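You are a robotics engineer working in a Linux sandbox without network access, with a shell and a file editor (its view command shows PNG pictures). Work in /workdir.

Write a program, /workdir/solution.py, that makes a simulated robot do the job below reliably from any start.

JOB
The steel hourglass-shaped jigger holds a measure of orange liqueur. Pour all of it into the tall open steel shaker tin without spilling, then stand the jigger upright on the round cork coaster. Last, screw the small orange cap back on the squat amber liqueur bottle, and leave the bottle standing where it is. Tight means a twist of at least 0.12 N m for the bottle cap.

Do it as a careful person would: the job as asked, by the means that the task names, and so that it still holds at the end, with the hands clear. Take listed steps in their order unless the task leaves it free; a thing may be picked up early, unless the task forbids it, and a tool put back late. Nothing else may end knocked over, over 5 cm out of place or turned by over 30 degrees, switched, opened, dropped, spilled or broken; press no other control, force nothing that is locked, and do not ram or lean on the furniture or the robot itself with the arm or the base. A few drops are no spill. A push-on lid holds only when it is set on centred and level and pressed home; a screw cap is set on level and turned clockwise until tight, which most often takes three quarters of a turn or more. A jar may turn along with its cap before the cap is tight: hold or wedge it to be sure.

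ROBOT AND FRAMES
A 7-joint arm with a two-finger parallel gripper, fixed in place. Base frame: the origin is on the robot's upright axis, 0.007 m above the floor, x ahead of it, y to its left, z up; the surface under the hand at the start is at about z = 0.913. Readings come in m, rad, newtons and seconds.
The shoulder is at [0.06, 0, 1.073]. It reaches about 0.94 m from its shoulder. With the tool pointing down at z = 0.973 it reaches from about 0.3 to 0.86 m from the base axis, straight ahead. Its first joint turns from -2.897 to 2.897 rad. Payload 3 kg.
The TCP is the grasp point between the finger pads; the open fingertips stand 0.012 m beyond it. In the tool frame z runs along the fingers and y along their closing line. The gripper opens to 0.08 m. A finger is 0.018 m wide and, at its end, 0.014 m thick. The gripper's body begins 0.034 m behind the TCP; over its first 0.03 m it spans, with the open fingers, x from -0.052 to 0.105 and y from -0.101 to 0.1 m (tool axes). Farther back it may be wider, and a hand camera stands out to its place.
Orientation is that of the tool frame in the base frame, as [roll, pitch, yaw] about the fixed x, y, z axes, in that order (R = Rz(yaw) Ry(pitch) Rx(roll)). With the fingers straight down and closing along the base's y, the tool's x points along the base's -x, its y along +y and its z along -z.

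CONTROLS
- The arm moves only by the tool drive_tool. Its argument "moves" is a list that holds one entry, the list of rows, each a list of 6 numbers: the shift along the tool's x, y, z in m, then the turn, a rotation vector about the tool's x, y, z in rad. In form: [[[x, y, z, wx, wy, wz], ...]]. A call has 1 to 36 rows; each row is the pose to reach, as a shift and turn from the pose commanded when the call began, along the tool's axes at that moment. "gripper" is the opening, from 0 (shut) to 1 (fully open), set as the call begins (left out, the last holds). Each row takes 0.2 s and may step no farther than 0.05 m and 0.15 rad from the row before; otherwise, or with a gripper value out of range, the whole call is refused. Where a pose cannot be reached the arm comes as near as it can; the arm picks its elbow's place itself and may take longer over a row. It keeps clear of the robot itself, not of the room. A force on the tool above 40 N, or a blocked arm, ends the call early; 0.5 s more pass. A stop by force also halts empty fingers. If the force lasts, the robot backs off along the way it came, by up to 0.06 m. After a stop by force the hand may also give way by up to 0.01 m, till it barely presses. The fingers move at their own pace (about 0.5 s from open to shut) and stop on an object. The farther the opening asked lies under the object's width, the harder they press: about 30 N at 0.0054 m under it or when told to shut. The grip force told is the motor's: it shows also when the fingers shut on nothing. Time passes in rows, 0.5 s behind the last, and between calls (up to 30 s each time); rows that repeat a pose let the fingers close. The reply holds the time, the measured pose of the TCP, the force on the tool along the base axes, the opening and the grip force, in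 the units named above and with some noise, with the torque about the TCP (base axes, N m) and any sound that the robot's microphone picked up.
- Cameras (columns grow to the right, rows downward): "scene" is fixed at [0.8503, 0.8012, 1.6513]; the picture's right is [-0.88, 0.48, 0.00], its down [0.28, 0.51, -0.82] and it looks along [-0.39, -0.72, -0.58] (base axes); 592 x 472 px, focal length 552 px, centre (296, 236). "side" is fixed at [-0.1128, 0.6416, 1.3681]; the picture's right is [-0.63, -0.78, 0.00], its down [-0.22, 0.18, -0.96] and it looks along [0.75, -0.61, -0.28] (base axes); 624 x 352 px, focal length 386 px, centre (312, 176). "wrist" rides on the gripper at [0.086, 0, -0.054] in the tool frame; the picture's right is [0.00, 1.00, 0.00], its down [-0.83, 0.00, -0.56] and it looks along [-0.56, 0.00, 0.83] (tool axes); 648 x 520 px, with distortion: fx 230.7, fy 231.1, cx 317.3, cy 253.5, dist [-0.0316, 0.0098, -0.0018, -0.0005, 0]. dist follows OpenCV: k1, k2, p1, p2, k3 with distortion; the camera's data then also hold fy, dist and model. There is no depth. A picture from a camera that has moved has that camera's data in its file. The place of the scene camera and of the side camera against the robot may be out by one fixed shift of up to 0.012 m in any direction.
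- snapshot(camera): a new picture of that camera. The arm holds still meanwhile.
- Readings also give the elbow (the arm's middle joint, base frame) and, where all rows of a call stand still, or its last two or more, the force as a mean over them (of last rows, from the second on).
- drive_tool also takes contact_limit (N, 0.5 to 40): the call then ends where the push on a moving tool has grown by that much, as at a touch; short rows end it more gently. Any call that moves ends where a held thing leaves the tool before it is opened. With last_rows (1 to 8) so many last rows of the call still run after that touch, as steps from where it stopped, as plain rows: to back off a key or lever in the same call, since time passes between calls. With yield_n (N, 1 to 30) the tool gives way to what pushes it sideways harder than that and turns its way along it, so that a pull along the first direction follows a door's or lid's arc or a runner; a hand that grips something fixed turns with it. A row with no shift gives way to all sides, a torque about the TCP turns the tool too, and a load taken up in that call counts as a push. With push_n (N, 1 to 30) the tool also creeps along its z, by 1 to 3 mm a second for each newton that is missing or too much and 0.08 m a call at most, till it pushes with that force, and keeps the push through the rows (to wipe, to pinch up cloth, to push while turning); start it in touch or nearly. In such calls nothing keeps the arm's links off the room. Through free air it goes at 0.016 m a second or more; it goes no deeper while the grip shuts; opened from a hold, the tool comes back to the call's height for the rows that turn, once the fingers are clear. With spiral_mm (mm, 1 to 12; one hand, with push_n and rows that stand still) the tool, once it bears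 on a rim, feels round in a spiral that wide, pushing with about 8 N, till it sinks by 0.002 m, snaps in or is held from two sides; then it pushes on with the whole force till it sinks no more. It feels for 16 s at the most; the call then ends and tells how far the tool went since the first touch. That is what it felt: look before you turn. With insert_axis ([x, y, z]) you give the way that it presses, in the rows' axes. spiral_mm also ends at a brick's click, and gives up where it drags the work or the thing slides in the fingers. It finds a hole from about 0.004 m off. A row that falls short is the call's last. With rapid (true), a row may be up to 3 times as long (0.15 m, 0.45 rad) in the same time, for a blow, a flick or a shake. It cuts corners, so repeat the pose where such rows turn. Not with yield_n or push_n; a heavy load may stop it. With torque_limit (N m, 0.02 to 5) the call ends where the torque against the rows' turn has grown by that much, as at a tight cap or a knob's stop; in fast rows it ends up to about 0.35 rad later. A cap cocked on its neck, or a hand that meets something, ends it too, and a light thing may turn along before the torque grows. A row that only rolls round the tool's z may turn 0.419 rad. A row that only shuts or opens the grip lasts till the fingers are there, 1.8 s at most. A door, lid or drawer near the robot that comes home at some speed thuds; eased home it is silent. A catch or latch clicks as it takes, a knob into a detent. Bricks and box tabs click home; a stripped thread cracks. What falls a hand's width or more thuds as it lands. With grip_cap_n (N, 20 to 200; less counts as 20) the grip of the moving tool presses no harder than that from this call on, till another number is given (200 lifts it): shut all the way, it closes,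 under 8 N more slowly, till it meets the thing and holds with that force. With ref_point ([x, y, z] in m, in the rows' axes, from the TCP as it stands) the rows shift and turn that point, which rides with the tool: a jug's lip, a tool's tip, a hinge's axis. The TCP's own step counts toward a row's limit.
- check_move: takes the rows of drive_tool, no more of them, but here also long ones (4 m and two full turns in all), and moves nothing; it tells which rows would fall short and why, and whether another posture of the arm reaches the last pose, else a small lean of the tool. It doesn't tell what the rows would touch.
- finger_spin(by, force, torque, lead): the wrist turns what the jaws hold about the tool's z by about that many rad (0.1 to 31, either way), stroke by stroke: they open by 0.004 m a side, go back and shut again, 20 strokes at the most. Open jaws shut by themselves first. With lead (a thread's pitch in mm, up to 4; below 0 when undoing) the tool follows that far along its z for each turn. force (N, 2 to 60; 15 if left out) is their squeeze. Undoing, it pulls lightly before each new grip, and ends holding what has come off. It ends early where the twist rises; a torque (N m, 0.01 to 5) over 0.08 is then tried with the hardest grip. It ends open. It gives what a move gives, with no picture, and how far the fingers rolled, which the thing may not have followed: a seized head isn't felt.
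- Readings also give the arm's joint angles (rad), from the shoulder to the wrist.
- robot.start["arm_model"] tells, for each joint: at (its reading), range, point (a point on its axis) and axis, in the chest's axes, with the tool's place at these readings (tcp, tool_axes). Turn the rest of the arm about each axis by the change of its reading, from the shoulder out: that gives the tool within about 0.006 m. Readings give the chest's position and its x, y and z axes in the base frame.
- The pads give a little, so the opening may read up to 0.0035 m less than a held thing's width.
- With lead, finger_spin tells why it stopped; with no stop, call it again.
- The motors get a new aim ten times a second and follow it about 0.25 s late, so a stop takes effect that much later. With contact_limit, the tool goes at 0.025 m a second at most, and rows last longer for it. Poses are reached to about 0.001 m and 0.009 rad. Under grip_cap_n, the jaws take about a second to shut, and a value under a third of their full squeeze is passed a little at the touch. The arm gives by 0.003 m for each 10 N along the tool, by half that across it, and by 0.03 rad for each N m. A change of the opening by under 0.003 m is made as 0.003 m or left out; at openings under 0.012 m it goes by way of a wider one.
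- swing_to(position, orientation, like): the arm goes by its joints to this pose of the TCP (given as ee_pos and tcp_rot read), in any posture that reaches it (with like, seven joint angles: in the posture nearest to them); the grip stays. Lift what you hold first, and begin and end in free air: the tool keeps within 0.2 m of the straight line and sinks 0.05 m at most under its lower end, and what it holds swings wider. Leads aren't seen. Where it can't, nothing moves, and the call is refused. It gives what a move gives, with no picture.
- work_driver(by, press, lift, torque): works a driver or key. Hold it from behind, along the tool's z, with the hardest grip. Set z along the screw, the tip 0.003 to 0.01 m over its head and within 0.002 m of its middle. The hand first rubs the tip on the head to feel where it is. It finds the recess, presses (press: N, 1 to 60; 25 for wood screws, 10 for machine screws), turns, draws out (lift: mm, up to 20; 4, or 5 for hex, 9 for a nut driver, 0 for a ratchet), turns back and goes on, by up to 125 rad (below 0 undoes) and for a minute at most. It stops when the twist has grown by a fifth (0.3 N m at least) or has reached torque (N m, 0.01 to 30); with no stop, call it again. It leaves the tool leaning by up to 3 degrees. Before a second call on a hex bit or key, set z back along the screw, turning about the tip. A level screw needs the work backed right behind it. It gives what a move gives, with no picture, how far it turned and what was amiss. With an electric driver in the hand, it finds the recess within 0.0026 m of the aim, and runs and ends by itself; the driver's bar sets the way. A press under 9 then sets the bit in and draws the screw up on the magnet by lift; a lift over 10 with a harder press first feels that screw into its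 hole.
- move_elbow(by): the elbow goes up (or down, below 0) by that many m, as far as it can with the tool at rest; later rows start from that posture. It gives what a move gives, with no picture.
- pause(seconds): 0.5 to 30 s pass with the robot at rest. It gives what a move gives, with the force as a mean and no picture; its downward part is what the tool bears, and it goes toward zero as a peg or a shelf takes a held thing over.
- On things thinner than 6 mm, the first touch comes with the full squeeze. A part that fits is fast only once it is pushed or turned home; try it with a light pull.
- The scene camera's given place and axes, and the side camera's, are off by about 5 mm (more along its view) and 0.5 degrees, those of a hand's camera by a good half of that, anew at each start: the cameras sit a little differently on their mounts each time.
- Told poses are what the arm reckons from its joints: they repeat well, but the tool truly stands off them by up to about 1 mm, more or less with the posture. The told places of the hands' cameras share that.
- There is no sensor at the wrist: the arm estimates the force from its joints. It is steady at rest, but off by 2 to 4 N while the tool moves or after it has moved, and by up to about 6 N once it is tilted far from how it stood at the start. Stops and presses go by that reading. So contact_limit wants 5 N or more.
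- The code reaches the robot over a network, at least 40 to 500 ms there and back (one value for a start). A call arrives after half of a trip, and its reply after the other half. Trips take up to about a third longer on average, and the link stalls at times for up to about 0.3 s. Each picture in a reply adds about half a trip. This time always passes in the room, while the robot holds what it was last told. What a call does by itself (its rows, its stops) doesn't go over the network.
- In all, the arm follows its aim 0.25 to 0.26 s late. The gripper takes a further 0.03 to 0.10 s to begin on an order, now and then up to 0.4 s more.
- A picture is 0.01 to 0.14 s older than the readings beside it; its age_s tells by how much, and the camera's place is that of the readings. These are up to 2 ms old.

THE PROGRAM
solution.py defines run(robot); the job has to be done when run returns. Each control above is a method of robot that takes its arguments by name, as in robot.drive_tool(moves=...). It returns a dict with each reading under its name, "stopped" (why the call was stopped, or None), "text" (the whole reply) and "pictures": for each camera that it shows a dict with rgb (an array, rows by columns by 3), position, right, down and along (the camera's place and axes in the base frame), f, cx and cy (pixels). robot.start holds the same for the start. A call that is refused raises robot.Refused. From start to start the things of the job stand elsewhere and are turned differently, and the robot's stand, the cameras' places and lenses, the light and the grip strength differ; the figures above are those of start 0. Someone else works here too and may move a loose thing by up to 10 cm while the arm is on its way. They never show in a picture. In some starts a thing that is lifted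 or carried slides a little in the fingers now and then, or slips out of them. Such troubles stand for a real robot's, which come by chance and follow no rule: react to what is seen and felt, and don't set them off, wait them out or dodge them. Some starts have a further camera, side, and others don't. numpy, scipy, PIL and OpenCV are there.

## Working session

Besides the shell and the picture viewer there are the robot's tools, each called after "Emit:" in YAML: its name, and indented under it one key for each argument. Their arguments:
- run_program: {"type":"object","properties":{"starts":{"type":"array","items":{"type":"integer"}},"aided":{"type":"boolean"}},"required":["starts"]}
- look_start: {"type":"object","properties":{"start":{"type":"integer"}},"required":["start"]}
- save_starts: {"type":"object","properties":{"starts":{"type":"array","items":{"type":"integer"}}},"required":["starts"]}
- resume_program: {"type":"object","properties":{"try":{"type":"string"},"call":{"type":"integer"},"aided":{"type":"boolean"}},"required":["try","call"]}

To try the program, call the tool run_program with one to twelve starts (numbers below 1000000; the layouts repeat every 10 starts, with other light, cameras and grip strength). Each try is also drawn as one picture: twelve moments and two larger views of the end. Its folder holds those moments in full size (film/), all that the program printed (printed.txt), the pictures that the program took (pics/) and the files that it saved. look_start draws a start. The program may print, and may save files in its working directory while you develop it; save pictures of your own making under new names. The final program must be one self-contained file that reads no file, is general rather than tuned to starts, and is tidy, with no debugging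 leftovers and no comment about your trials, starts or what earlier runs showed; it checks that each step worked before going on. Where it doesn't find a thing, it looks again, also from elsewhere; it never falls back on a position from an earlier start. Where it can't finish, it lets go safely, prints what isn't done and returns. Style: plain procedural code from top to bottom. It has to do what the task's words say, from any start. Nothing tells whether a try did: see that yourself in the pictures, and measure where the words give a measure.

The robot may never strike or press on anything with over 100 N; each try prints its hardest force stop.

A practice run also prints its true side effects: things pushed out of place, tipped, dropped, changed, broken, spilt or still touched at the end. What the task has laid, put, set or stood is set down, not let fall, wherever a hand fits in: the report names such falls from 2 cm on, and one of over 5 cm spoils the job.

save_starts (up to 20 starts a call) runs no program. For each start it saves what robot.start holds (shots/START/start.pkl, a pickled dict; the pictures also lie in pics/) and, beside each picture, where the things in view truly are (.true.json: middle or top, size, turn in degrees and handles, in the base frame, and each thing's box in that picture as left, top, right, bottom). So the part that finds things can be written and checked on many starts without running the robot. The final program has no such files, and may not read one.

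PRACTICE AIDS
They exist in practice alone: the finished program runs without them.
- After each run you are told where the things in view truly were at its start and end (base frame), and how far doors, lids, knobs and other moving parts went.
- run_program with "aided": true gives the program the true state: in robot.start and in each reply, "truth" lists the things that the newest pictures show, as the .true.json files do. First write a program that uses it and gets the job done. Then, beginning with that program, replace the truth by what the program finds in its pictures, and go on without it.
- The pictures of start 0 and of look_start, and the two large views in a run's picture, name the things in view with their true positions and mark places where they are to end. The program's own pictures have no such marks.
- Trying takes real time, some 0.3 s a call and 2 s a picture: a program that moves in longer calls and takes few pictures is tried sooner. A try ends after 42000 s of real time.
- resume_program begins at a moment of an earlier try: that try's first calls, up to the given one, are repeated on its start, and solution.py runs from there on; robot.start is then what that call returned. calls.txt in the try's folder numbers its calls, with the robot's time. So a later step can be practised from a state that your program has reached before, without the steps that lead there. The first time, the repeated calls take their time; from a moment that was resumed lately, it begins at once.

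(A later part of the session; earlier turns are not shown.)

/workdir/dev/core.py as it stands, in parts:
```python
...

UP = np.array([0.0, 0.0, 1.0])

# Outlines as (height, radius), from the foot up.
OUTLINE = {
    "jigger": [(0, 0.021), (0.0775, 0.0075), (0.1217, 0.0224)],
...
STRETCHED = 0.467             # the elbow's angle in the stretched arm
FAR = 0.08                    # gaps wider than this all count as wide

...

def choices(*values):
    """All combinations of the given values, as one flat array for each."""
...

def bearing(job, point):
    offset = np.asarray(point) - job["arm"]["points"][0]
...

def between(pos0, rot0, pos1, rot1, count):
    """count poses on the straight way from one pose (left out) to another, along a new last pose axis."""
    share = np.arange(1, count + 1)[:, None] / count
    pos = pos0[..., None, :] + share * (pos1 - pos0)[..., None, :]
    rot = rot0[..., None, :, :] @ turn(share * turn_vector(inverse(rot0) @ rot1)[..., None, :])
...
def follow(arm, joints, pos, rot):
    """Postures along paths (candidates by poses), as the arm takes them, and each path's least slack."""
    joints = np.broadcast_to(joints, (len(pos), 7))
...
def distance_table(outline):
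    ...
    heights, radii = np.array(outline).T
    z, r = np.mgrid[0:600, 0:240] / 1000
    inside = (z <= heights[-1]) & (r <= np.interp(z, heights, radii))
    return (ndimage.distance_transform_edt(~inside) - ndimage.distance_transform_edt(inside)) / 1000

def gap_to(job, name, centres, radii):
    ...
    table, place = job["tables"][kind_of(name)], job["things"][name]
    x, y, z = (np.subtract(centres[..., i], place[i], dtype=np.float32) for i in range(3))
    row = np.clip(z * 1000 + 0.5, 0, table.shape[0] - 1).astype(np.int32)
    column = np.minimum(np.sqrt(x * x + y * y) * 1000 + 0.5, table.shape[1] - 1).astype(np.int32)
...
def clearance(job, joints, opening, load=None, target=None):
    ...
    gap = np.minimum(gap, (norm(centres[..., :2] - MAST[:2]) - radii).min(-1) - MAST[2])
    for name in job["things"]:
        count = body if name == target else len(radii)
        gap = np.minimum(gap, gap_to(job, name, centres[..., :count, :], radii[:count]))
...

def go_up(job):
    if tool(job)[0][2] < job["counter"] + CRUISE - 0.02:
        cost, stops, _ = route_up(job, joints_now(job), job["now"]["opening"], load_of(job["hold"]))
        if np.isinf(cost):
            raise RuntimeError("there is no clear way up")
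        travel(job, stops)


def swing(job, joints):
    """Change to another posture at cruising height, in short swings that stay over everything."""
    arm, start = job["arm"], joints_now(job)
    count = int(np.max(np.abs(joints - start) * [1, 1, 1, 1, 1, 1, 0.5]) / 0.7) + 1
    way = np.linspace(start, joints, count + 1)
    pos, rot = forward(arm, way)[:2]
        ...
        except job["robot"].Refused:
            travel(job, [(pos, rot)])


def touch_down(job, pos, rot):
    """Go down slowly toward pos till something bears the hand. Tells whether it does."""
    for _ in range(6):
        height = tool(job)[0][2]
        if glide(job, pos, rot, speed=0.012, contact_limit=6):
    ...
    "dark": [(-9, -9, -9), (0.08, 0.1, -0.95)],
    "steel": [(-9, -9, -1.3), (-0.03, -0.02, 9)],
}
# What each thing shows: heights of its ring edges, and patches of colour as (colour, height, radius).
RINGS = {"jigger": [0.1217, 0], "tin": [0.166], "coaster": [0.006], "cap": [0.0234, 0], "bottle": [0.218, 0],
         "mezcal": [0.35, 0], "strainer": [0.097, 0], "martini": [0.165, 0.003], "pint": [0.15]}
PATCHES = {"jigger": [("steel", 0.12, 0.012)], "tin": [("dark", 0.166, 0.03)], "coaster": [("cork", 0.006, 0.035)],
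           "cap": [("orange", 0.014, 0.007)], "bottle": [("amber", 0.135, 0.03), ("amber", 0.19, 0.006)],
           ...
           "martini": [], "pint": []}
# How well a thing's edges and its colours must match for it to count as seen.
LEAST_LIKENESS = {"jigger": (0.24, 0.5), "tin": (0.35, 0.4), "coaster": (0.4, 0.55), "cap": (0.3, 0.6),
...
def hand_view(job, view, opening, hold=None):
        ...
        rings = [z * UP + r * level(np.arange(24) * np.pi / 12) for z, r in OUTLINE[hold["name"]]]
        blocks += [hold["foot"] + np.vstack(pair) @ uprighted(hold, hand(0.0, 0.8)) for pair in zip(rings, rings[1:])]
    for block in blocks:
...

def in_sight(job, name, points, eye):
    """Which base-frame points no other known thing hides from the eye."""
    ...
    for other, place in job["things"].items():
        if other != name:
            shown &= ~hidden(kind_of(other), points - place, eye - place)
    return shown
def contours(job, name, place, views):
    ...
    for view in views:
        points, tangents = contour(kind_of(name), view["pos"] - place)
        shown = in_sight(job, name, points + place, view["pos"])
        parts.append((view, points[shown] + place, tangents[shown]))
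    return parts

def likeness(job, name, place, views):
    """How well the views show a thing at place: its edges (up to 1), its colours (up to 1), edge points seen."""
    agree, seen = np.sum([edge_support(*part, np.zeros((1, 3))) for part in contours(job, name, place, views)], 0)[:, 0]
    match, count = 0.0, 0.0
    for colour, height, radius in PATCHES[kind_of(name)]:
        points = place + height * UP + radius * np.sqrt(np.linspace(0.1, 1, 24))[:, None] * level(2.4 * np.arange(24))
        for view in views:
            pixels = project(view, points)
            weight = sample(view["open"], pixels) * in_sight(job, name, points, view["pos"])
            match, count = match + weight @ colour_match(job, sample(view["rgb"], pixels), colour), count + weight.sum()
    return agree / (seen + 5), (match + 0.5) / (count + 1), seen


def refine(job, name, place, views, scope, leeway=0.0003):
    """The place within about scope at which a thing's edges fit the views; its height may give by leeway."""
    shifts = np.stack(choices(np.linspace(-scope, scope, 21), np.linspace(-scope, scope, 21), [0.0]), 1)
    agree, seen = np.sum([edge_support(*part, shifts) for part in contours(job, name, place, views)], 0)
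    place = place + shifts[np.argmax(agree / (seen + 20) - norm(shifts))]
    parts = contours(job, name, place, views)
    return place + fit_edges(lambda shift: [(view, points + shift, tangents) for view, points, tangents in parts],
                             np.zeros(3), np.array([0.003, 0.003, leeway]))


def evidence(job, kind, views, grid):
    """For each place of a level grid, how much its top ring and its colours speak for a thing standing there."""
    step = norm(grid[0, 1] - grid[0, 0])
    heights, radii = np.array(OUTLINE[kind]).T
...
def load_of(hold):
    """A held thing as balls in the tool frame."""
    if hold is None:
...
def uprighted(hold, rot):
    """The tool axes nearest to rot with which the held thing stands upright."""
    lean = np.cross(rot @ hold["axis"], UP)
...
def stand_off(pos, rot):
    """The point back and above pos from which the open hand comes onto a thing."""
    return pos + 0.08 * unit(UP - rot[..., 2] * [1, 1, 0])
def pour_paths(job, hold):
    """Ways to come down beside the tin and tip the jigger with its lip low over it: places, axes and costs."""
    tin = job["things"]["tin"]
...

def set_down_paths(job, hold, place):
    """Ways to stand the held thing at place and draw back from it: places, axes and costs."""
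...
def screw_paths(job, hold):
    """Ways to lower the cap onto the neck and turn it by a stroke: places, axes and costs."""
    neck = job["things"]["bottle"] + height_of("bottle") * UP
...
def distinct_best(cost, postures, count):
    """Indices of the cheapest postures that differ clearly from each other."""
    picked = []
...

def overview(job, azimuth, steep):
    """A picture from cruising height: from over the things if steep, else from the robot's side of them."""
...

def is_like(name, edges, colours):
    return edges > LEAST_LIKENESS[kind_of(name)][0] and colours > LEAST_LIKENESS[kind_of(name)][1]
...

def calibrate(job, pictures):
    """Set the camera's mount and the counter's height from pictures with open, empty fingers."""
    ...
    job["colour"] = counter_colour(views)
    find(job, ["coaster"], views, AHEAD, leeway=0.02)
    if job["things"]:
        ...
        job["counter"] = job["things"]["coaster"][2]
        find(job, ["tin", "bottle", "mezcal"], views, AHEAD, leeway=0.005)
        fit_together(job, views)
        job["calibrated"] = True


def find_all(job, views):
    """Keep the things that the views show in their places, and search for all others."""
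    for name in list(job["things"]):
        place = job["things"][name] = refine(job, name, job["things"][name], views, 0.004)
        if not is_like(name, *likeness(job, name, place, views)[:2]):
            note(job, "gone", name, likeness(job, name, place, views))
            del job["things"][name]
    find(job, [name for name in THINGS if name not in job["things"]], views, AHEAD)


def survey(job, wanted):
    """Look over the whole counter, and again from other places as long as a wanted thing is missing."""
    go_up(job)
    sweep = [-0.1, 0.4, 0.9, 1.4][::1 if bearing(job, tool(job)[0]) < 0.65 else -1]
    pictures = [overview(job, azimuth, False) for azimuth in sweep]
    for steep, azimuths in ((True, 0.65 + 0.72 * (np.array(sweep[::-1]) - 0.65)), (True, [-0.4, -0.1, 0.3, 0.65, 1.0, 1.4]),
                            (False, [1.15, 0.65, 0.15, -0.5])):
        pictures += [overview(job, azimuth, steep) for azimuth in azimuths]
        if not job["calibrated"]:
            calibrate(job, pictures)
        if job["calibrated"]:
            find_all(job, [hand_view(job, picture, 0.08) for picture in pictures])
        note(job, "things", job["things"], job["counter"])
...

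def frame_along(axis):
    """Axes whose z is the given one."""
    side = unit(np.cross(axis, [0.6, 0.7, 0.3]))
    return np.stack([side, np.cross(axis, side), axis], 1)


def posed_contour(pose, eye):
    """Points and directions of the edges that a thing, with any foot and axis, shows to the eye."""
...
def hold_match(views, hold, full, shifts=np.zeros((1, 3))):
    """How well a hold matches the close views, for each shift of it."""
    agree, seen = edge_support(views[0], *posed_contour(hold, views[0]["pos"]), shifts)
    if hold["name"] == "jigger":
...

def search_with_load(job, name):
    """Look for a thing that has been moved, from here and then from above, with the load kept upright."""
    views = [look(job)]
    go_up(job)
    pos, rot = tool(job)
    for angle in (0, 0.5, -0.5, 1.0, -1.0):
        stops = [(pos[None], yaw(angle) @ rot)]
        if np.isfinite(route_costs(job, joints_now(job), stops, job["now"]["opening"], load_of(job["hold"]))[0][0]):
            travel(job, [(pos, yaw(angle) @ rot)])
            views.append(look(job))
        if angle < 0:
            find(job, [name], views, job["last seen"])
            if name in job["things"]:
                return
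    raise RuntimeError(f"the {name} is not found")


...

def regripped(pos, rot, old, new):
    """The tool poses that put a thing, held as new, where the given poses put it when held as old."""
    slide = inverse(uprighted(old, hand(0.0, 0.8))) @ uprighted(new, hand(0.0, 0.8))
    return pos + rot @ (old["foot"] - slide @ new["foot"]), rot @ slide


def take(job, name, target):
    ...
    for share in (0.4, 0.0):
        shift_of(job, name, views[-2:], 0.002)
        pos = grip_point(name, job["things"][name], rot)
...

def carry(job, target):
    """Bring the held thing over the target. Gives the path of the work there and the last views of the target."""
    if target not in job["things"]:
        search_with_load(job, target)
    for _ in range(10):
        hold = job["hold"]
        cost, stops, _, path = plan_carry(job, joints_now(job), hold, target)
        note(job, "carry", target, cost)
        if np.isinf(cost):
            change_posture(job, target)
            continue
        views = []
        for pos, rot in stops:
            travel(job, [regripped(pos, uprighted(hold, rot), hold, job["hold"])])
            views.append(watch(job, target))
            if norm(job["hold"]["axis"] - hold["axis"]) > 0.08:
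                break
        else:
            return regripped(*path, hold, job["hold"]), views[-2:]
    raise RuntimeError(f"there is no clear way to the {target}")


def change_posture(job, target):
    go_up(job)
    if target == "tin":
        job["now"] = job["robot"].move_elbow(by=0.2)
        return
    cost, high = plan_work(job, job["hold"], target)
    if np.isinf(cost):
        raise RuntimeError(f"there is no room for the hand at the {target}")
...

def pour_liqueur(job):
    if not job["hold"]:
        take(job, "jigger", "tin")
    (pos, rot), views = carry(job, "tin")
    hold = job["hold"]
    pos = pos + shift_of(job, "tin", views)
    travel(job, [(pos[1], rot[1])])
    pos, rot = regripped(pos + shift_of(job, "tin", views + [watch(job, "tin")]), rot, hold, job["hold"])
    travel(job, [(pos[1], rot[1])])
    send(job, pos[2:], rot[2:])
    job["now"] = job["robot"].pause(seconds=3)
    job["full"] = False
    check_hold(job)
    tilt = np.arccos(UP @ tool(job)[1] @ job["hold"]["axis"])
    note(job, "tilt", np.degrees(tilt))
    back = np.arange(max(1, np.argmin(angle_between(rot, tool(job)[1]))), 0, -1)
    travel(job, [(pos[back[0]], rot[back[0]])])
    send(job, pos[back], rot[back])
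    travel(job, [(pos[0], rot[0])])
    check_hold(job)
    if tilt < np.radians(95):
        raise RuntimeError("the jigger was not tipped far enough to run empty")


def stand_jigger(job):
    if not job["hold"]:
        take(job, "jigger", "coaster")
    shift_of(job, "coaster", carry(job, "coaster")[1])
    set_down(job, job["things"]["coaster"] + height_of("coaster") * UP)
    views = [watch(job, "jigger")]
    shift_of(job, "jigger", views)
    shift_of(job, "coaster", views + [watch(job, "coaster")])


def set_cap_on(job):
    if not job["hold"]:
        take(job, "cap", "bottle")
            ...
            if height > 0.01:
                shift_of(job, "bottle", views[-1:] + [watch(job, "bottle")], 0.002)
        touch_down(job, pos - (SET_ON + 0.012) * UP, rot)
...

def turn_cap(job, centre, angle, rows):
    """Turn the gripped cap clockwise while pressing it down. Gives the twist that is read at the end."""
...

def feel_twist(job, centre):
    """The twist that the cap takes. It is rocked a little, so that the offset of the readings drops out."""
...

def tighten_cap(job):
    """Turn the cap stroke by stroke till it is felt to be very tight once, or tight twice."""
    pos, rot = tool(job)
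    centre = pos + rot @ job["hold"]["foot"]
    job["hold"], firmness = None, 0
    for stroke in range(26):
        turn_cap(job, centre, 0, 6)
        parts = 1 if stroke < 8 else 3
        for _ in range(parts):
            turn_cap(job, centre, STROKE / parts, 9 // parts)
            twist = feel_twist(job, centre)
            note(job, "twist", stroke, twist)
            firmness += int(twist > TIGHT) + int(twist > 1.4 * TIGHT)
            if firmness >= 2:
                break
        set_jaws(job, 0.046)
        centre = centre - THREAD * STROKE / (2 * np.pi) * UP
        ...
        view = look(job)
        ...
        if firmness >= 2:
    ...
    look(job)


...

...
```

```bash
cd /workdir/dev; export OMP_NUM_THREADS=1 OPENBLAS_NUM_THREADS=1; grep -E "grip|carry" ../runs/017_start68/notes.txt | head -8 | cut -c1-200; python3 calls.py ../runs/017_start68 44 52 q | cut -c1-520; cat > t1.py <<'E'
from data import *
from core import *
job,LOG=job_at('../runs/017_start63',74); q=joints_now(job); print(q,tool(job)[0],clearance(job,q,.08),reach(job['arm'],q,*forward(job['arm'],q)[:2],1)[1])
p,R=tool(job)
for dz in (.05,.1,.2,.3,.4): print(dz,*[x[0,-1] if x.ndim>1 else x for x in follow(job['arm'],q,*between(p,R,(p+dz*UP)[None],R,20))])
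E
python3 t1.py;  python3 calls.py ../runs/017_start61 100 105 | cut -c1-330; python3 calls.py ../runs/017_start61 140 145 | cut -c1-330; python3 calls.py ../runs/017_start66 50 63 | cut -c1-330
```

```text
20 t=29 grip jigger 9.40 11.85 [ 0.995   0.     -0.0998] [-0.7033  0.4331  1.0893  2.1716  1.3823  1.081   0.7764] 
20 t=29 grip jigger 9.43 inf [ 0.995   0.     -0.0998] [-0.9318  0.0666  1.368   2.4229  2.0522  1.0118  0.5774] 
20 t=29 grip jigger 9.76 14.25 [ 0.9394  0.     -0.3429] [ 1.4943 -0.1241 -0.8794  2.3929  2.1804  0.5119  0.621 ] 
20 t=29 grip jigger 11.62 14.72 [ 0.887   0.     -0.4618] [-0.6277 -0.1213  1.1382  2.3549  1.753   0.765   0.9998] 
38 t=85 carry tin 12.00 
57 t=129 carry tin inf 
60 t=137 carry tin inf 
61 t=138 carry tin inf 
46 drive 103.9 (7, [0.002, 0.062, 0.026, -0.008, 0.002, 0.009])  [0.7354, 0.2842, 1.1821] F [2.7, 1.6, 0.6] T [-0.3, 0.25, -0.12] 0.0186 40.0 [-1.63, -0.54, 1.83, 1.89, 2.42, 0.73, 1.1] 
48 drive 107.3 (7, [-0.07, 0.0, 0.007, 0.008, -0.003, -0.002])  [0.7341, 0.2817, 1.1118] F [2.7, 0.9, -0.2] T [-0.18, 0.07, 0.01] 0.0186 40.2 [-1.7, -0.63, 1.9, 1.96, 2.56, 0.84, 1.0] 
50 drive 112.7 (23, [0.062, 0.039, -0.007, 0.254, -0.002, 1.99])  [0.7435, 0.2731, 1.1885] F [2.0, 1.7, 0.5] T [-0.18, 0.15, 0.01] 0.0184 40.0 [-2.55, -0.22, 2.85, 1.85, 2.25, 0.69, 2.08] out of reach, approached as far as the arm can: row 16 (row 16: joint 3, 7 at its end (1 is at the shoulder); short by 0.005 m and 0.14 rad)
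51 pause 116.5  {'seconds': 3} [0.7435, 0.2732, 1.1884] F [2.0, 1.7, 0.6] T [-0.19, 0.12, -0.01] 0.0184 40.1 [-2.55, -0.22, 2.84, 1.85, 2.25, 0.69, 2.08] 
[ 0.653  0.979 -0.576  0.93   0.476  2.7   -0.002] [0.523 0.222 1.046] 0.010680419334771103 0.19305830000000002
0.05 [ 0.618  0.964 -0.576  0.818  0.516  2.814  0.053] [0.129]
0.1 [ 0.523  1.007 -0.548  0.586  0.685  2.969  0.238] [0.053]
0.2 [-0.124  1.276  1.617  0.66   0.159  2.781  1.683] [-1.]
0.3 [-0.042  1.306  1.832  0.546  0.269  2.781  2.006] [-1.]
0.4 [-0.006  1.315  2.026  0.54   0.291  2.717  2.03 ] [-1.]
101 drive 197.3 (7, [-0.006, -0.0, -0.029, -0.003, -0.005, -0.006])  [0.4921, 0.6428, 0.9743] F [-1.2, -0.9, -1.0] T [0.12, -0.01, -0.18] 0.0315 30.4  
103 drive 200.9 (25, [0.021, -0.01, -0.375, -0.003, 0.007, -0.001])  [0.4788, 0.6243, 1.0576] F [-1.6, -0.8, 1.4] T [-0.09, -0.09, -0.32] 0.0 21.8  stopped in row 8: the held thing left the tool; the commanded pose is now the measured one
104 pause 203.6  {'seconds': 2} [0.4791, 0.6245, 1.0573] F [-1.4, -1.1, -0.2] T [-0.07, -0.21, -0.22] 0.0 21.0  
141 drive 263.5 (7, [-0.0, -0.0, -0.03, -0.002, 0.003, 0.006])  [0.4851, 0.6309, 0.974] F [-0.8, -0.3, 0.3] T [-0.06, -0.05, -0.07] 0.0313 31.3  
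143 drive 267.8 (17, [0.099, -0.011, -0.222, 0.0, 0.0, 0.0])  [0.4482, 0.5746, 1.1241] F [-1.0, -1.1, -1.6] T [-0.06, -0.09, -0.17] 0.0 21.6  heard: thud | stopped in row 10: the held thing left the tool; the commanded pose is now the measured one
144 pause 270.4  {'seconds': 2} [0.4485, 0.5746, 1.1244] F [-0.5, 0.0, -1.6] T [-0.19, -0.02, -0.16] 0.0 21.0  
50 pause 105.7  {'seconds': 3} [0.8011, 0.4475, 1.1263] F [2.0, -0.5, 1.8] T [-0.18, 0.32, -0.18] 0.0183 38.7  
52 drive 112.2 (24, [0.028, -0.095, -0.006, 0.244, 1.244, 1.567])  [0.7581, 0.3963, 1.0532] F [-2.8, -0.3, 1.2] T [-0.51, 0.0, -0.39] 0.0183 39.5  
53 drive 114.8 (10, [0.114, -0.0, -0.027, 0.004, 0.002, -0.002])  [0.7582, 0.3976, 1.1687] F [-3.6, -1.2, 0.7] T [-0.39, -0.03, -0.66] 0.0183 38.4  
55 drive 119.0 (9, [-0.014, -0.077, -0.063, 0.0, 0.041, -0.003])  [0.6712, 0.3484, 1.1696] F [-1.8, -1.4, 1.4] T [-0.25, 0.07, -0.32] 0.0183 39.4  
57 drive 122.0 (7, [-0.003, -0.011, -0.015, 0.302, 0.005, -0.058])  [0.6582, 0.3348, 1.1688] F [-3.4, -1.7, 0.8] T [-0.35, -0.05, -0.4] 0.0183 39.1  
59 drive 124.3 (4, [-0.001, -0.015, -0.011, 0.039, -0.006, -0.003])  [0.6438, 0.3227, 1.1694] F [-2.8, -2.3, 0.8] T [-0.3, -0.09, -0.52] 0.0183 39.3  
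61 drive 127.0 (7, [-0.067, 0.001, 0.012, -0.002, 0.0, 0.003])  [0.6443, 0.3218, 1.1013] F [-3.4, -2.0, 2.8] T [-0.37, 0.01, -0.43] 0.0 31.0  heard: thud | stopped in row 7: the held thing left the tool; the commanded pose is now the measured one
62 pause 129.6  {'seconds': 2} [0.6444, 0.3218, 1.1014] F [-3.2, -2.0, 2.7] T [-0.36, 0.01, -0.42] 0.0 30.4  
```

```bash
cd /workdir/dev; export OMP_NUM_THREADS=1 OPENBLAS_NUM_THREADS=1; cat > t1.py <<'E'
from data import *
from core import *
np.set_printoptions(precision=2)
job,LOG=job_at('../runs/017_start68',38); last=None
for i,(n,k,r,st) in enumerate(LOG[:51]):
    if n=='drive_tool' and i>26:
        job['now']=last; p,R=tool(job); rows=np.array(k['moves'][0])
        q,s=follow(job['arm'],joints_now(job),(p+rows[:,:3]@R.T)[None],(R@turn(rows[:,3:]))[None]); print(i,np.array(r['ee_pos']),np.array(r['joint angles']),q[0,-1]-r['joint angles'],s)
    if 'ee_pos' in r: last=r
job,LOG=job_at('../runs/017_start68',38); hold=job['hold']; print(job['things'])
pos, rot, own = pour_paths(job, hold)
path, lean, wrist = choices(np.arange(len(pos)), [-1, 0, 1], [-2.3, -1.3, 0, 1.3, 2.3])
first = postures_for(job, pos[path, 0], rot[path, 0], lean, wrist)[0]
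c,lastq=path_cost(job, first, pos[path], rot[path], .019, load_of(hold), 'tin'); cost=own[path]+c
for i in distinct_best(cost,first,10): print(round(cost[i],1),round(own[path[i]],1),first[i],lastq[i],rot[path[i],0,:,2])
E
python3 t1.py
```

```text
28 [0.55 0.34 1.05] [-0.68  0.42  1.06  2.16  1.38  1.1   0.78] [-0.   -0.01  0.    0.01  0.02 -0.   -0.  ] [0.72]
30 [0.54 0.37 1.02] [-0.56  0.53  1.02  2.15  1.41  0.99  0.7 ] [-0.    0.01  0.   -0.   -0.   -0.   -0.  ] [0.87]
32 [0.54 0.4  1.  ] [-0.48  0.61  1.    2.12  1.42  0.93  0.66] [-0.  0.  0.  0. -0. -0. -0.] [0.89]
34 [0.54 0.4  1.  ] [-0.48  0.61  1.    2.12  1.42  0.93  0.65] [-0.  0.  0.  0.  0.  0.  0.] [0.92]
35 [0.54 0.4  1.  ] [-0.48  0.61  1.    2.12  1.42  0.93  0.65] [-0. -0.  0.  0.  0. -0. -0.] [0.92]
37 [0.54 0.4  1.03] [-0.52  0.54  1.03  2.12  1.44  0.95  0.71] [-0.  0.  0.  0.  0. -0. -0.] [0.91]
39 [0.46 0.33 1.18] [-0.77 -0.44  0.98  2.39  1.78  1.68  1.03] [-0.02 -0.01  0.01 -0.    0.    0.01  0.  ] [0.65]
41 [0.65 0.38 1.18] [-1.54 -0.4   1.83  1.97  2.11  1.09  1.11] [ 0.91  0.78 -0.59 -0.06 -0.38 -0.57 -0.22] [-1.]
43 [0.68 0.31 1.18] [-1.33 -0.42  1.67  2.02  2.46  0.63  0.97] [-0.    0.01  0.   -0.    0.01 -0.01 -0.01] [0.39]
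46 [0.74 0.28 1.18] [-1.63 -0.54  1.83  1.89  2.42  0.73  1.1 ] [-0.    0.01  0.   -0.   -0.01  0.    0.  ] [0.41]
48 [0.73 0.28 1.11] [-1.7  -0.63  1.9   1.96  2.56  0.84  1.  ] [-0.    0.    0.   -0.   -0.   -0.01  0.  ] [0.31]
50 [0.74 0.27 1.19] [-2.55 -0.22  2.85  1.85  2.25  0.69  2.08] [-0.02 -0.05 -0.04  0.01  0.09  0.15 -0.  ] [-1.]
{'coaster': array([0.43, 0.34, 0.92]), 'tin': array([0.79, 0.22, 0.92]), 'bottle': array([0.73, 0.05, 0.92]), 'mezcal': array([0.88, 0.13, 0.92]), 'cap': array([0.67, 0.39, 0.92]), 'strainer': array([0.57, 0.49, 0.92]), 'martini': array([0.36, 0.5 , 0.92]), 'martini 2': array([0.43, 0.59, 0.92])}
2.1 2.0 [-0.27  0.29  0.93  1.9  -1.86  1.24 -1.09] [-0.72  0.98  1.41  1.57 -0.65  0.72 -1.21] [ 0.87 -0.48 -0.13]
2.1 2.0 [ 1.46  0.33 -1.03  1.89 -1.52  0.84 -1.05] [ 0.44  0.4  -0.21  1.55  0.89  0.82 -2.05] [ 0.87 -0.48 -0.13]
2.1 2.0 [ 1.74  1.06 -1.64  1.99 -0.54  0.27 -1.49] [ 0.68  0.44 -0.51  1.53  1.04  0.9  -2.1 ] [ 0.87 -0.48 -0.13]
2.1 2.0 [-0.09  0.45  0.87  1.73 -1.81  1.54 -1.14] [-0.71  0.98  1.4   1.59 -0.87  0.65 -0.89] [ 0.76 -0.64 -0.13]
2.1 2.0 [ 1.08  0.36 -0.54  1.73 -1.43  1.17 -1.13] [ 0.26  0.38  0.06  1.61  0.7   0.59 -1.79] [ 0.76 -0.64 -0.13]
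2.1 2.0 [ 1.68  1.   -1.52  1.8  -0.56  0.63 -1.47] [ 0.77  0.44 -0.56  1.58  1.01  0.72 -1.92] [ 0.76 -0.64 -0.13]
2.2 2.1 [ 0.58  0.18 -0.06  1.89 -1.85  0.85 -1.01] [-0.03  0.5   0.39  1.4   0.35  0.87 -1.43] [ 0.95 -0.29 -0.13]
2.2 2.1 [ 1.42  0.22 -1.07  1.93 -2.06  0.48 -0.76] [ 0.41  0.53 -0.23  1.29  0.74  1.13 -1.77] [ 0.99 -0.1  -0.13]
2.2 2.1 [ 1.71  1.12 -1.68  2.08 -0.41 -0.05 -1.62] [ 0.62  0.36 -0.32  1.7   1.25  0.47 -2.32] [ 0.95 -0.29 -0.13]
2.3 2.2 [ 1.23  0.66 -0.84  1.46 -1.12  1.02 -1.27] [ 0.26  0.4   0.    1.54  0.79  0.82 -2.01] [ 0.76 -0.64 -0.13]
```

View /workdir/runs/017_start68/film.png

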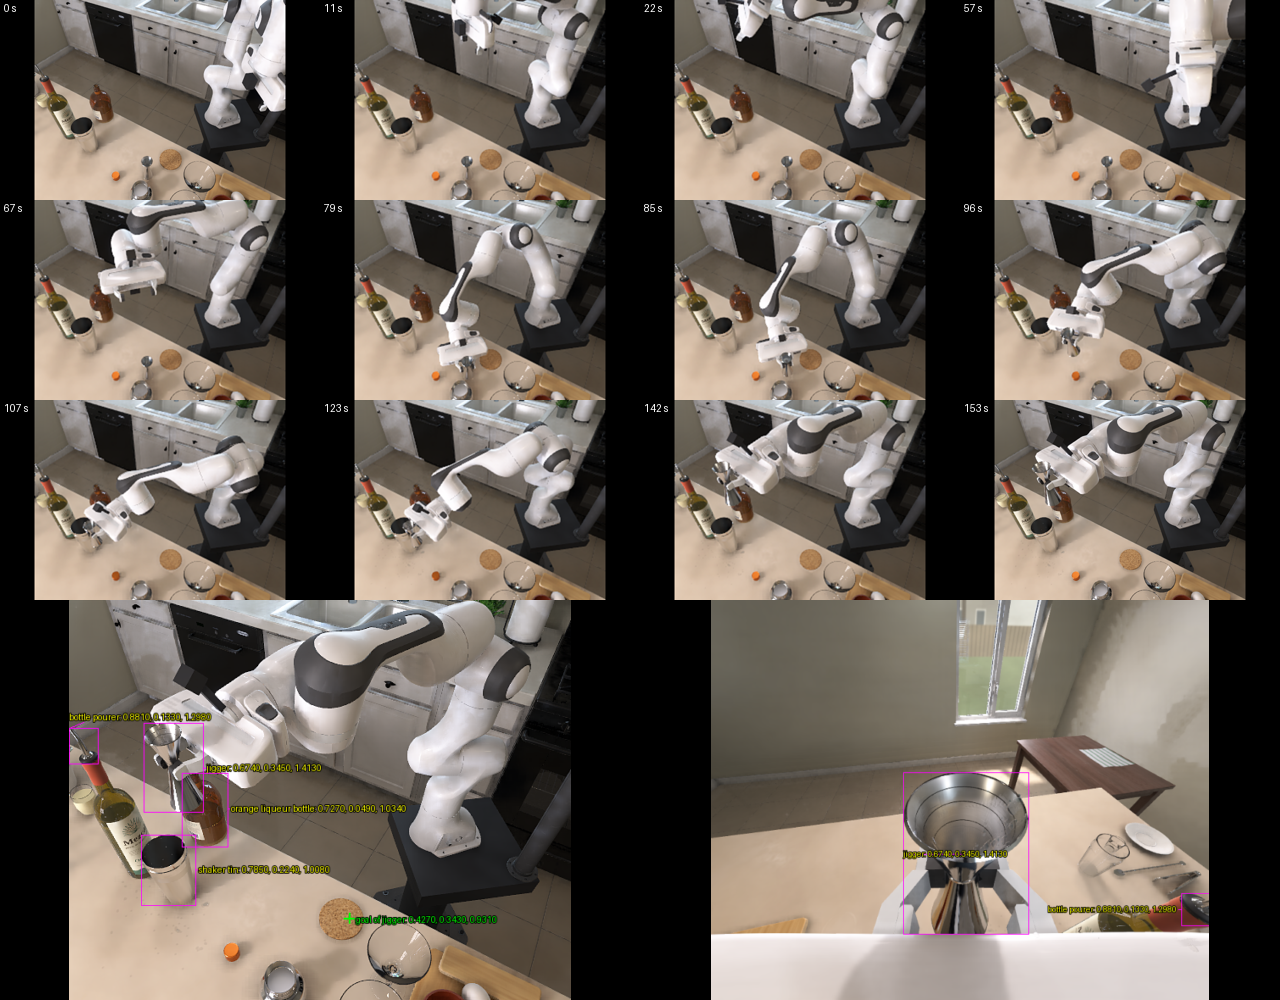

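```bash
cd /workdir/dev; export OMP_NUM_THREADS=1 OPENBLAS_NUM_THREADS=1; cat >> data.py <<'E'
def survey_of(run):
    import core
    LOG,NOTES=pickle.load(open(run+'/log.pkl','rb'))
    k=min(j for j,l in enumerate(LOG) if l[3] and l[3]['things']); job=job_at(run,k)[0]
    return job,[core.hand_view(job,core.make_view(l[2]['pictures']['wrist']),.08) for l in LOG[:k] if l[3]]
E
cat > t6.py <<'E'
from data import *
from core import *
ims=[]
for s in (60,61,62,63,66,67):
    job,views=survey_of(f'../runs/017_start{s}')
    rows,columns=np.mgrid[-.9:.9:.005,-.9:.9:.005]; grid=np.dstack([columns+.5,rows+.35,np.full(rows.shape,job['counter'])])
    flats=[];M=[];S=[]
    for v in views:
        px=project(v,grid); f=sample(v['rgb'],px); m=sample(v['open'],px)>.99
        r,g,b=np.moveaxis(np.log(f/counter_colour([v])+.04),-1,0)
        ok=(np.abs(r-g)<.07)&(np.abs(g-b)<.11)&(r>-.5)
        flats.append(np.where(m[...,None],f,np.nan)); M.append(ok&m); S.append(m)
    med=np.nan_to_num(np.nanmedian(flats,0)); share=np.sum(M,0)/(np.sum(S,0)+.5)
    ims.append(np.hstack([med[::-1,:,::-1],np.dstack([share[::-1]]*3)]))
cv2.imwrite('/tmp/v.png',(np.vstack([np.hstack(ims[i:i+2]) for i in (0,2,4)])*255).astype(np.uint8))
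E
python3 -W ignore t6.py
```

```text
(no output)
```

View /tmp/v.png

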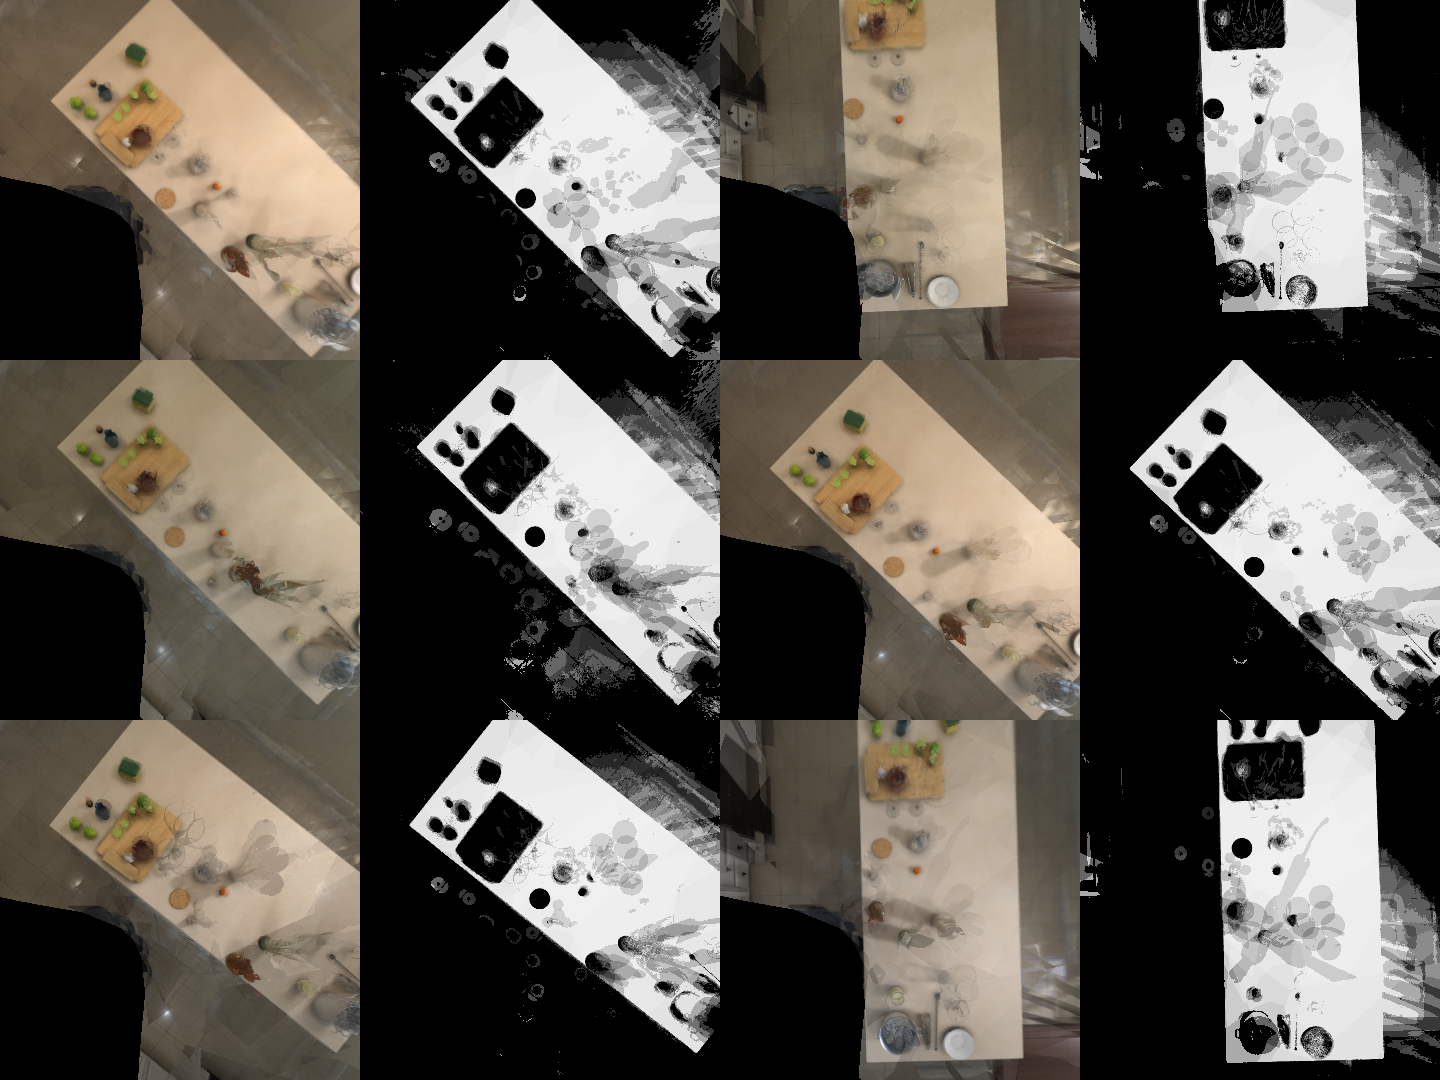

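```bash
cd /workdir/dev; export OMP_NUM_THREADS=1 OPENBLAS_NUM_THREADS=1; mkdir -p old; cp -r parts old/parts_ctx3a; cat > /tmp/p.py <<'E'
from ed import *
# ---- head and arm
rep('''UP = np.array([0.0, 0.0, 1.0])
''','''UP = np.array([0.0, 0.0, 1.0])
CELL = 0.0035  # the room is mapped on a level grid of this pitch
GRID = np.dstack(np.meshgrid(np.arange(-0.45, 1.2, CELL), np.arange(-0.7, 1.15, CELL), 0.0))
''')
rep('FAR = 0.08 ','CLUTTER = 0.07                # height allowed for the small things that have no outline here\nFAR = 0.08 ')
fn('frame_along',''); fn('posed_contour','')
rep('''def choices(*values):''','''def frame_along(axis):
    """Axes whose z is the given one."""
    side = unit(np.cross(axis, [0.6, 0.7, 0.3]))
    return np.stack([side, np.cross(axis, side), axis], 1)


def choices(*values):''')
rep('''def bearing(job, point):''','''def axis_of(job, name):
    return job["fallen"].get(name, UP)


def bearing(job, point):''')
rep('''def between(pos0''','''def on_map(layer, points):
    cells = np.clip((points[..., :2] - GRID[0, 0, :2]) / CELL + 0.5, 0, np.array(layer.shape[::-1]) - 1).astype(np.int32)
    return layer[cells[..., 1], cells[..., 0]]


def apart(pos0, rot0, pos1, rot1):
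    """Distance between poses, with a turn counted as the way that the hand's corners go."""
    cosine = (np.einsum("...ij,...ij", rot0, rot1) - 1) / 2
    return np.hypot(norm(pos1 - pos0), 0.2 * np.arccos(np.clip(cosine, -1, 1)))


def between(pos0''')
rep('''    share = np.arange(1, count + 1)[:, None] / count
''','''    share = (1 - np.cos(np.pi * np.arange(1, count + 1)[:, None] / count)) / 2
''')
rep('''    z, r = np.mgrid[0:600, 0:240] / 1000
    inside = (z <= heights[-1]) & (r <= np.interp(z, heights, radii))
''','''    z, r = np.mgrid[-160:600, 0:240] / 1000
    inside = r <= np.interp(z, heights, radii, -1, -1)
''')
rep('''    x, y, z = (np.subtract(''','''    if name in job["fallen"]:
        centres = place + (centres - place) @ frame_along(job["fallen"][name])
    x, y, z = (np.subtract(''')
rep('z * 1000 + 0.5, 0, table','z * 1000 + 160.5, 0, table')
rep('''    for name in job["things"]:
        count = body if''','''    clutter = np.hypot(on_map(job["clutter"], centres), np.maximum(0, centres[..., 2] - job["counter"] - CLUTTER))
    gap = np.minimum(gap, np.maximum(0.005, (clutter - radii).min(-1)))
    for name in job["things"]:
        count = body if''')
# ---- moving
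for f in 'route_costs cheapest raised route_up routes_across go_up'.split(): fn(f,'')
fn('travel','''
def travel(job, pos, rot):
    """Glide to a pose, more gently with something in the hand."""
    pace = {"speed": 0.13, "spin": 0.5} if job["hold"] else {}
    if apart(*tool(job), pos, rot) > 0.003 and not glide(job, pos, rot, **pace):
        raise RuntimeError((job["now"]["stopped"] or "the arm fell short of its aim").split(";")[0])
''')
rep('''            travel(job, [(pos, rot)])


def touch''','''            travel(job, pos, rot)


def touch''')
# ---- finding
rep('''    "steel": [''','''    "black": [(-9, -9, -9), (0.25, 9, -0.8)],
    "steel": [''')
rep('''# What each thing shows: heights of its ring edges, and patches of colour as (colour, height, radius).''',
'''# What each thing shows: heights of its ring edges, and patches of colour as (colour, height, radius, facing).
# A patch is a disc that faces up (1) or down (-1), or a band round the wall (0).''')
s=open('/workdir/dev/parts/50_find.py').read(); a=s.index('PATCHES = '); b=s.index('# How well a thing')
open('/workdir/dev/parts/50_find.py','w').write(s[:a]+'''PATCHES = {"jigger": [("steel", 0.12, 0.012, 1)], "tin": [("dark", 0.166, 0.03, 1)],
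           "coaster": [("cork", 0.006, 0.035, 1)], "strainer": [("steel", 0.05, 0.032, 1)],
           "cap": [("orange", 0.02, 0.008, 1), ("orange", 0.012, 0.014, 0), ("black", 0, 0.008, -1)],
           "bottle": [("amber", 0.135, 0.03, 1), ("amber", 0.19, 0.006, 1)],
           "mezcal": [("red", 0.32, 0.007, 1), ("olive", 0.235, 0.018, 1)], "martini": [], "pint": []}
'''+s[b:])
rep('''def in_sight(job''','''def posed_contour(kind, foot, axis, eye):
    """The same for a thing with any foot and axis."""
    frame = frame_along(axis)
    points, tangents = contour(kind, (eye - foot) @ frame)
    return points @ frame.T + foot, tangents @ frame.T


def in_sight(job''')
rep('''        if other != name:
            shown &=''','''        if other != name and other not in job["fallen"]:
            shown &=''')
rep('''        points, tangents = contour(kind_of(name), view["pos"] - place)
        shown = in_sight(job, name, points + place, view["pos"])
        parts.append((view, points[shown] + place, tangents[shown]))''','''        points, tangents = posed_contour(kind_of(name), place, axis_of(job, name), view["pos"])
        shown = in_sight(job, name, points, view["pos"])
        parts.append((view, points[shown], tangents[shown]))''')
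rep('np.vstack(pair) @ uprighted(hold, hand(0.0, 0.8))','np.vstack(pair) @ frame_along(hold["axis"]).T')
fn('likeness','''
def likeness(job, name, place, views):
    """How well the views show a thing at place: its edges (up to 1), its colours (up to 1), edge points seen."""
    agree, seen = np.sum([edge_support(*part, np.zeros((1, 3))) for part in contours(job, name, place, views)], 0)[:, 0]
    axis, match, count = axis_of(job, name), 0.0, 0.0
    outward = level(2.4 * np.arange(24)) @ frame_along(axis).T
    for colour, height, radius, facing in PATCHES[kind_of(name)]:
        points = place + height * axis + radius * np.sqrt(np.linspace(0.1 if facing else 1, 1, 24))[:, None] * outward
        for view in views:
            pixels = project(view, points)
            weight = np.maximum(0, (unit(view["pos"] - points) * (facing * axis if facing else outward)).sum(1))
            weight *= sample(view["open"], pixels) * in_sight(job, name, points, view["pos"])
            match, count = match + weight @ colour_match(job, sample(view["rgb"], pixels), colour), count + weight.sum()
    return agree / (seen + 5), (match + 0.5) / (count + 1), seen


def is_like(name, edges, colours):
    return edges > LEAST_LIKENESS[kind_of(name)][0] and colours > LEAST_LIKENESS[kind_of(name)][1]


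def rough_place(job, name, place, views, scope):
    """Of places within scope, the one at which most edges run along a thing's outline."""
    shifts = np.stack(choices(np.linspace(-scope, scope, 21), np.linspace(-scope, scope, 21), [0.0]), 1)
    agree, seen = np.sum([edge_support(*part, shifts) for part in contours(job, name, place, views)], 0)
    return place + shifts[np.argmax(agree / (seen + 20) - norm(shifts))]
''')
rep('''    shifts = np.stack(choices(np.linspace(-scope, scope, 21), np.linspace(-scope, scope, 21), [0.0]), 1)
    agree, seen = np.sum([edge_support(*part, shifts) for part in contours(job, name, place, views)], 0)
    place = place + shifts[np.argmax(agree / (seen + 20) - norm(shifts))]
    parts''','''    place = rough_place(job, name, place, views, scope)
    parts''')
fn('evidence','''
def flattened(job, view, height):
    """A view laid onto the grid at a height over the counter, and where it shows that grid."""
    pixels = project(view, GRID + (job["counter"] + height) * UP)
    return sample(view["rgb"], pixels), sample(view["open"], pixels)


def evidence(job, kind, views):
    """For each place of the grid, how much its top ring and its colours speak for a thing standing there."""
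    heights, radii = np.array(OUTLINE[kind]).T
    rows, columns = np.mgrid[-22:23, -22:23] * CELL
    away, direction = np.hypot(rows, columns), doubled(unit(np.dstack([columns, rows])))
    total, discs = 0, [patch[:3] for patch in PATCHES[kind] if patch[3] > 0]
    for colour, height, radius in [(None, RINGS[kind][0], np.interp(RINGS[kind][0], heights, radii))] + discs:
        kernel = 1.0 * (away <= radius) if colour else np.exp(-0.5 * ((away - radius) / 0.002) ** 2)
        kernel /= kernel.sum()
        votes, seen = 0, 0
        for view in views:
            flat, mask = flattened(job, view, height)
            vote = colour_match(job, flat, colour)[..., None] if colour else edge_field(edge_tensor(flat, 0.6))
            votes, seen = votes + vote * mask[..., None], seen + mask
        kernels = [kernel] if colour else [kernel * direction[..., 0], kernel * direction[..., 1]]
        votes = sum(cv2.filter2D(votes[..., i], -1, k) for i, k in enumerate(kernels))
        total = total + (0.4 if colour == "steel" else 1) * votes / (cv2.filter2D(seen, -1, kernel) + 1.5)
    return total


def peaks(job, name, votes, count=5):
    """The places on the counter with most votes for a thing, apart from each other and from the known things."""
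    grid, radius, places = GRID + job["counter"] * UP, OUTLINE[kind_of(name)][0][1], []
    for other, place in job["things"].items():
        if other not in (name, "coaster"):
            votes[norm(grid - place) < OUTLINE[kind_of(other)][0][1] + radius - 0.005] = 0
    for _ in range(count):
        places.append(grid[np.unravel_index(np.argmax(votes), votes.shape)])
        votes[norm(grid - places[-1]) < radius + 0.005] = 0
    return places
''')
fn('candidates','''
def merit_of(edges, colours):
    return edges * min(1, 0.3 + 1.4 * colours)


def find(job, name, views, leeway=0.0003):
    """Enter the place of a thing, if the views show it standing on the counter."""
    places = peaks(job, name, evidence(job, kind_of(name), views))
    places = [refine(job, name, place, views, 0.012, leeway) for place in places]
    found = [likeness(job, name, place, views)[:2] + (place,) for place in places]
    note(job, "find", name, found[:3])
    found = [entry for entry in found if is_like(name, *entry[:2])]
    if found:
        job["things"][name] = max(found, key=lambda entry: merit_of(*entry[:2]))[2]


def resting_pose(job, name, spot, views, scope):
    """How a thing that has fallen rests within scope of a spot: merit, foot and axis."""
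    half, radius, trials = height_of(name) / 2, OUTLINE[name][0][1] + 0.0007, []
    axes = [UP, -UP, *level(np.arange(24) * np.pi / 12)] if name == "cap" else level(np.arange(48) * np.pi / 24)
    for axis in axes:
        trial = dict(job, fallen={name: axis})
        foot = np.r_[spot[:2], job["counter"] + (half if axis[2] else radius)] - half * axis
        foot = rough_place(trial, name, foot, views, scope)
        edges, colours, _ = likeness(trial, name, foot, views)
        trials.append((edges * colours if name == "cap" else edges, foot, axis))
    note(job, "rest", name, sorted(trials, key=lambda trial: -trial[0])[:3])
    return max(trials, key=lambda trial: trial[0])


def enter_pose(job, name, foot, axis, views):
    """Fit the place and the heading of a fallen thing to the views, and enter them."""
    half = height_of(name) / 2
    middle, parts = foot + half * axis, contours(dict(job, fallen={name: axis}), name, foot, views)

    def model(change):
        rot = yaw(change[3])
        return [(view, middle + change[:3] + (points - middle) @ rot.T, tangents @ rot.T) for view, points, tangents in parts]

    change = fit_edges(model, np.zeros(4), np.array([0.003, 0.003, 0.001, 0.1]))
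    job["fallen"][name] = yaw(change[3]) @ axis
    job["things"][name] = middle + change[:3] - half * job["fallen"][name]
    if axis[2] > 0.5:
        del job["fallen"][name]


def find_fallen(job, name, views):
    """Enter the pose of the cap or the jigger, if the views show it lying about."""
    if name == "cap":
        votes = evidence(job, name, views)
    else:
        votes = ndimage.gaussian_filter((job["bare"] - bare_counter(job, views)) * (job["edge"] > 0), 0.025 / CELL)
    poses = [resting_pose(job, name, spot, views, 0.01 + height_of(name) / 5) for spot in peaks(job, name, votes)]
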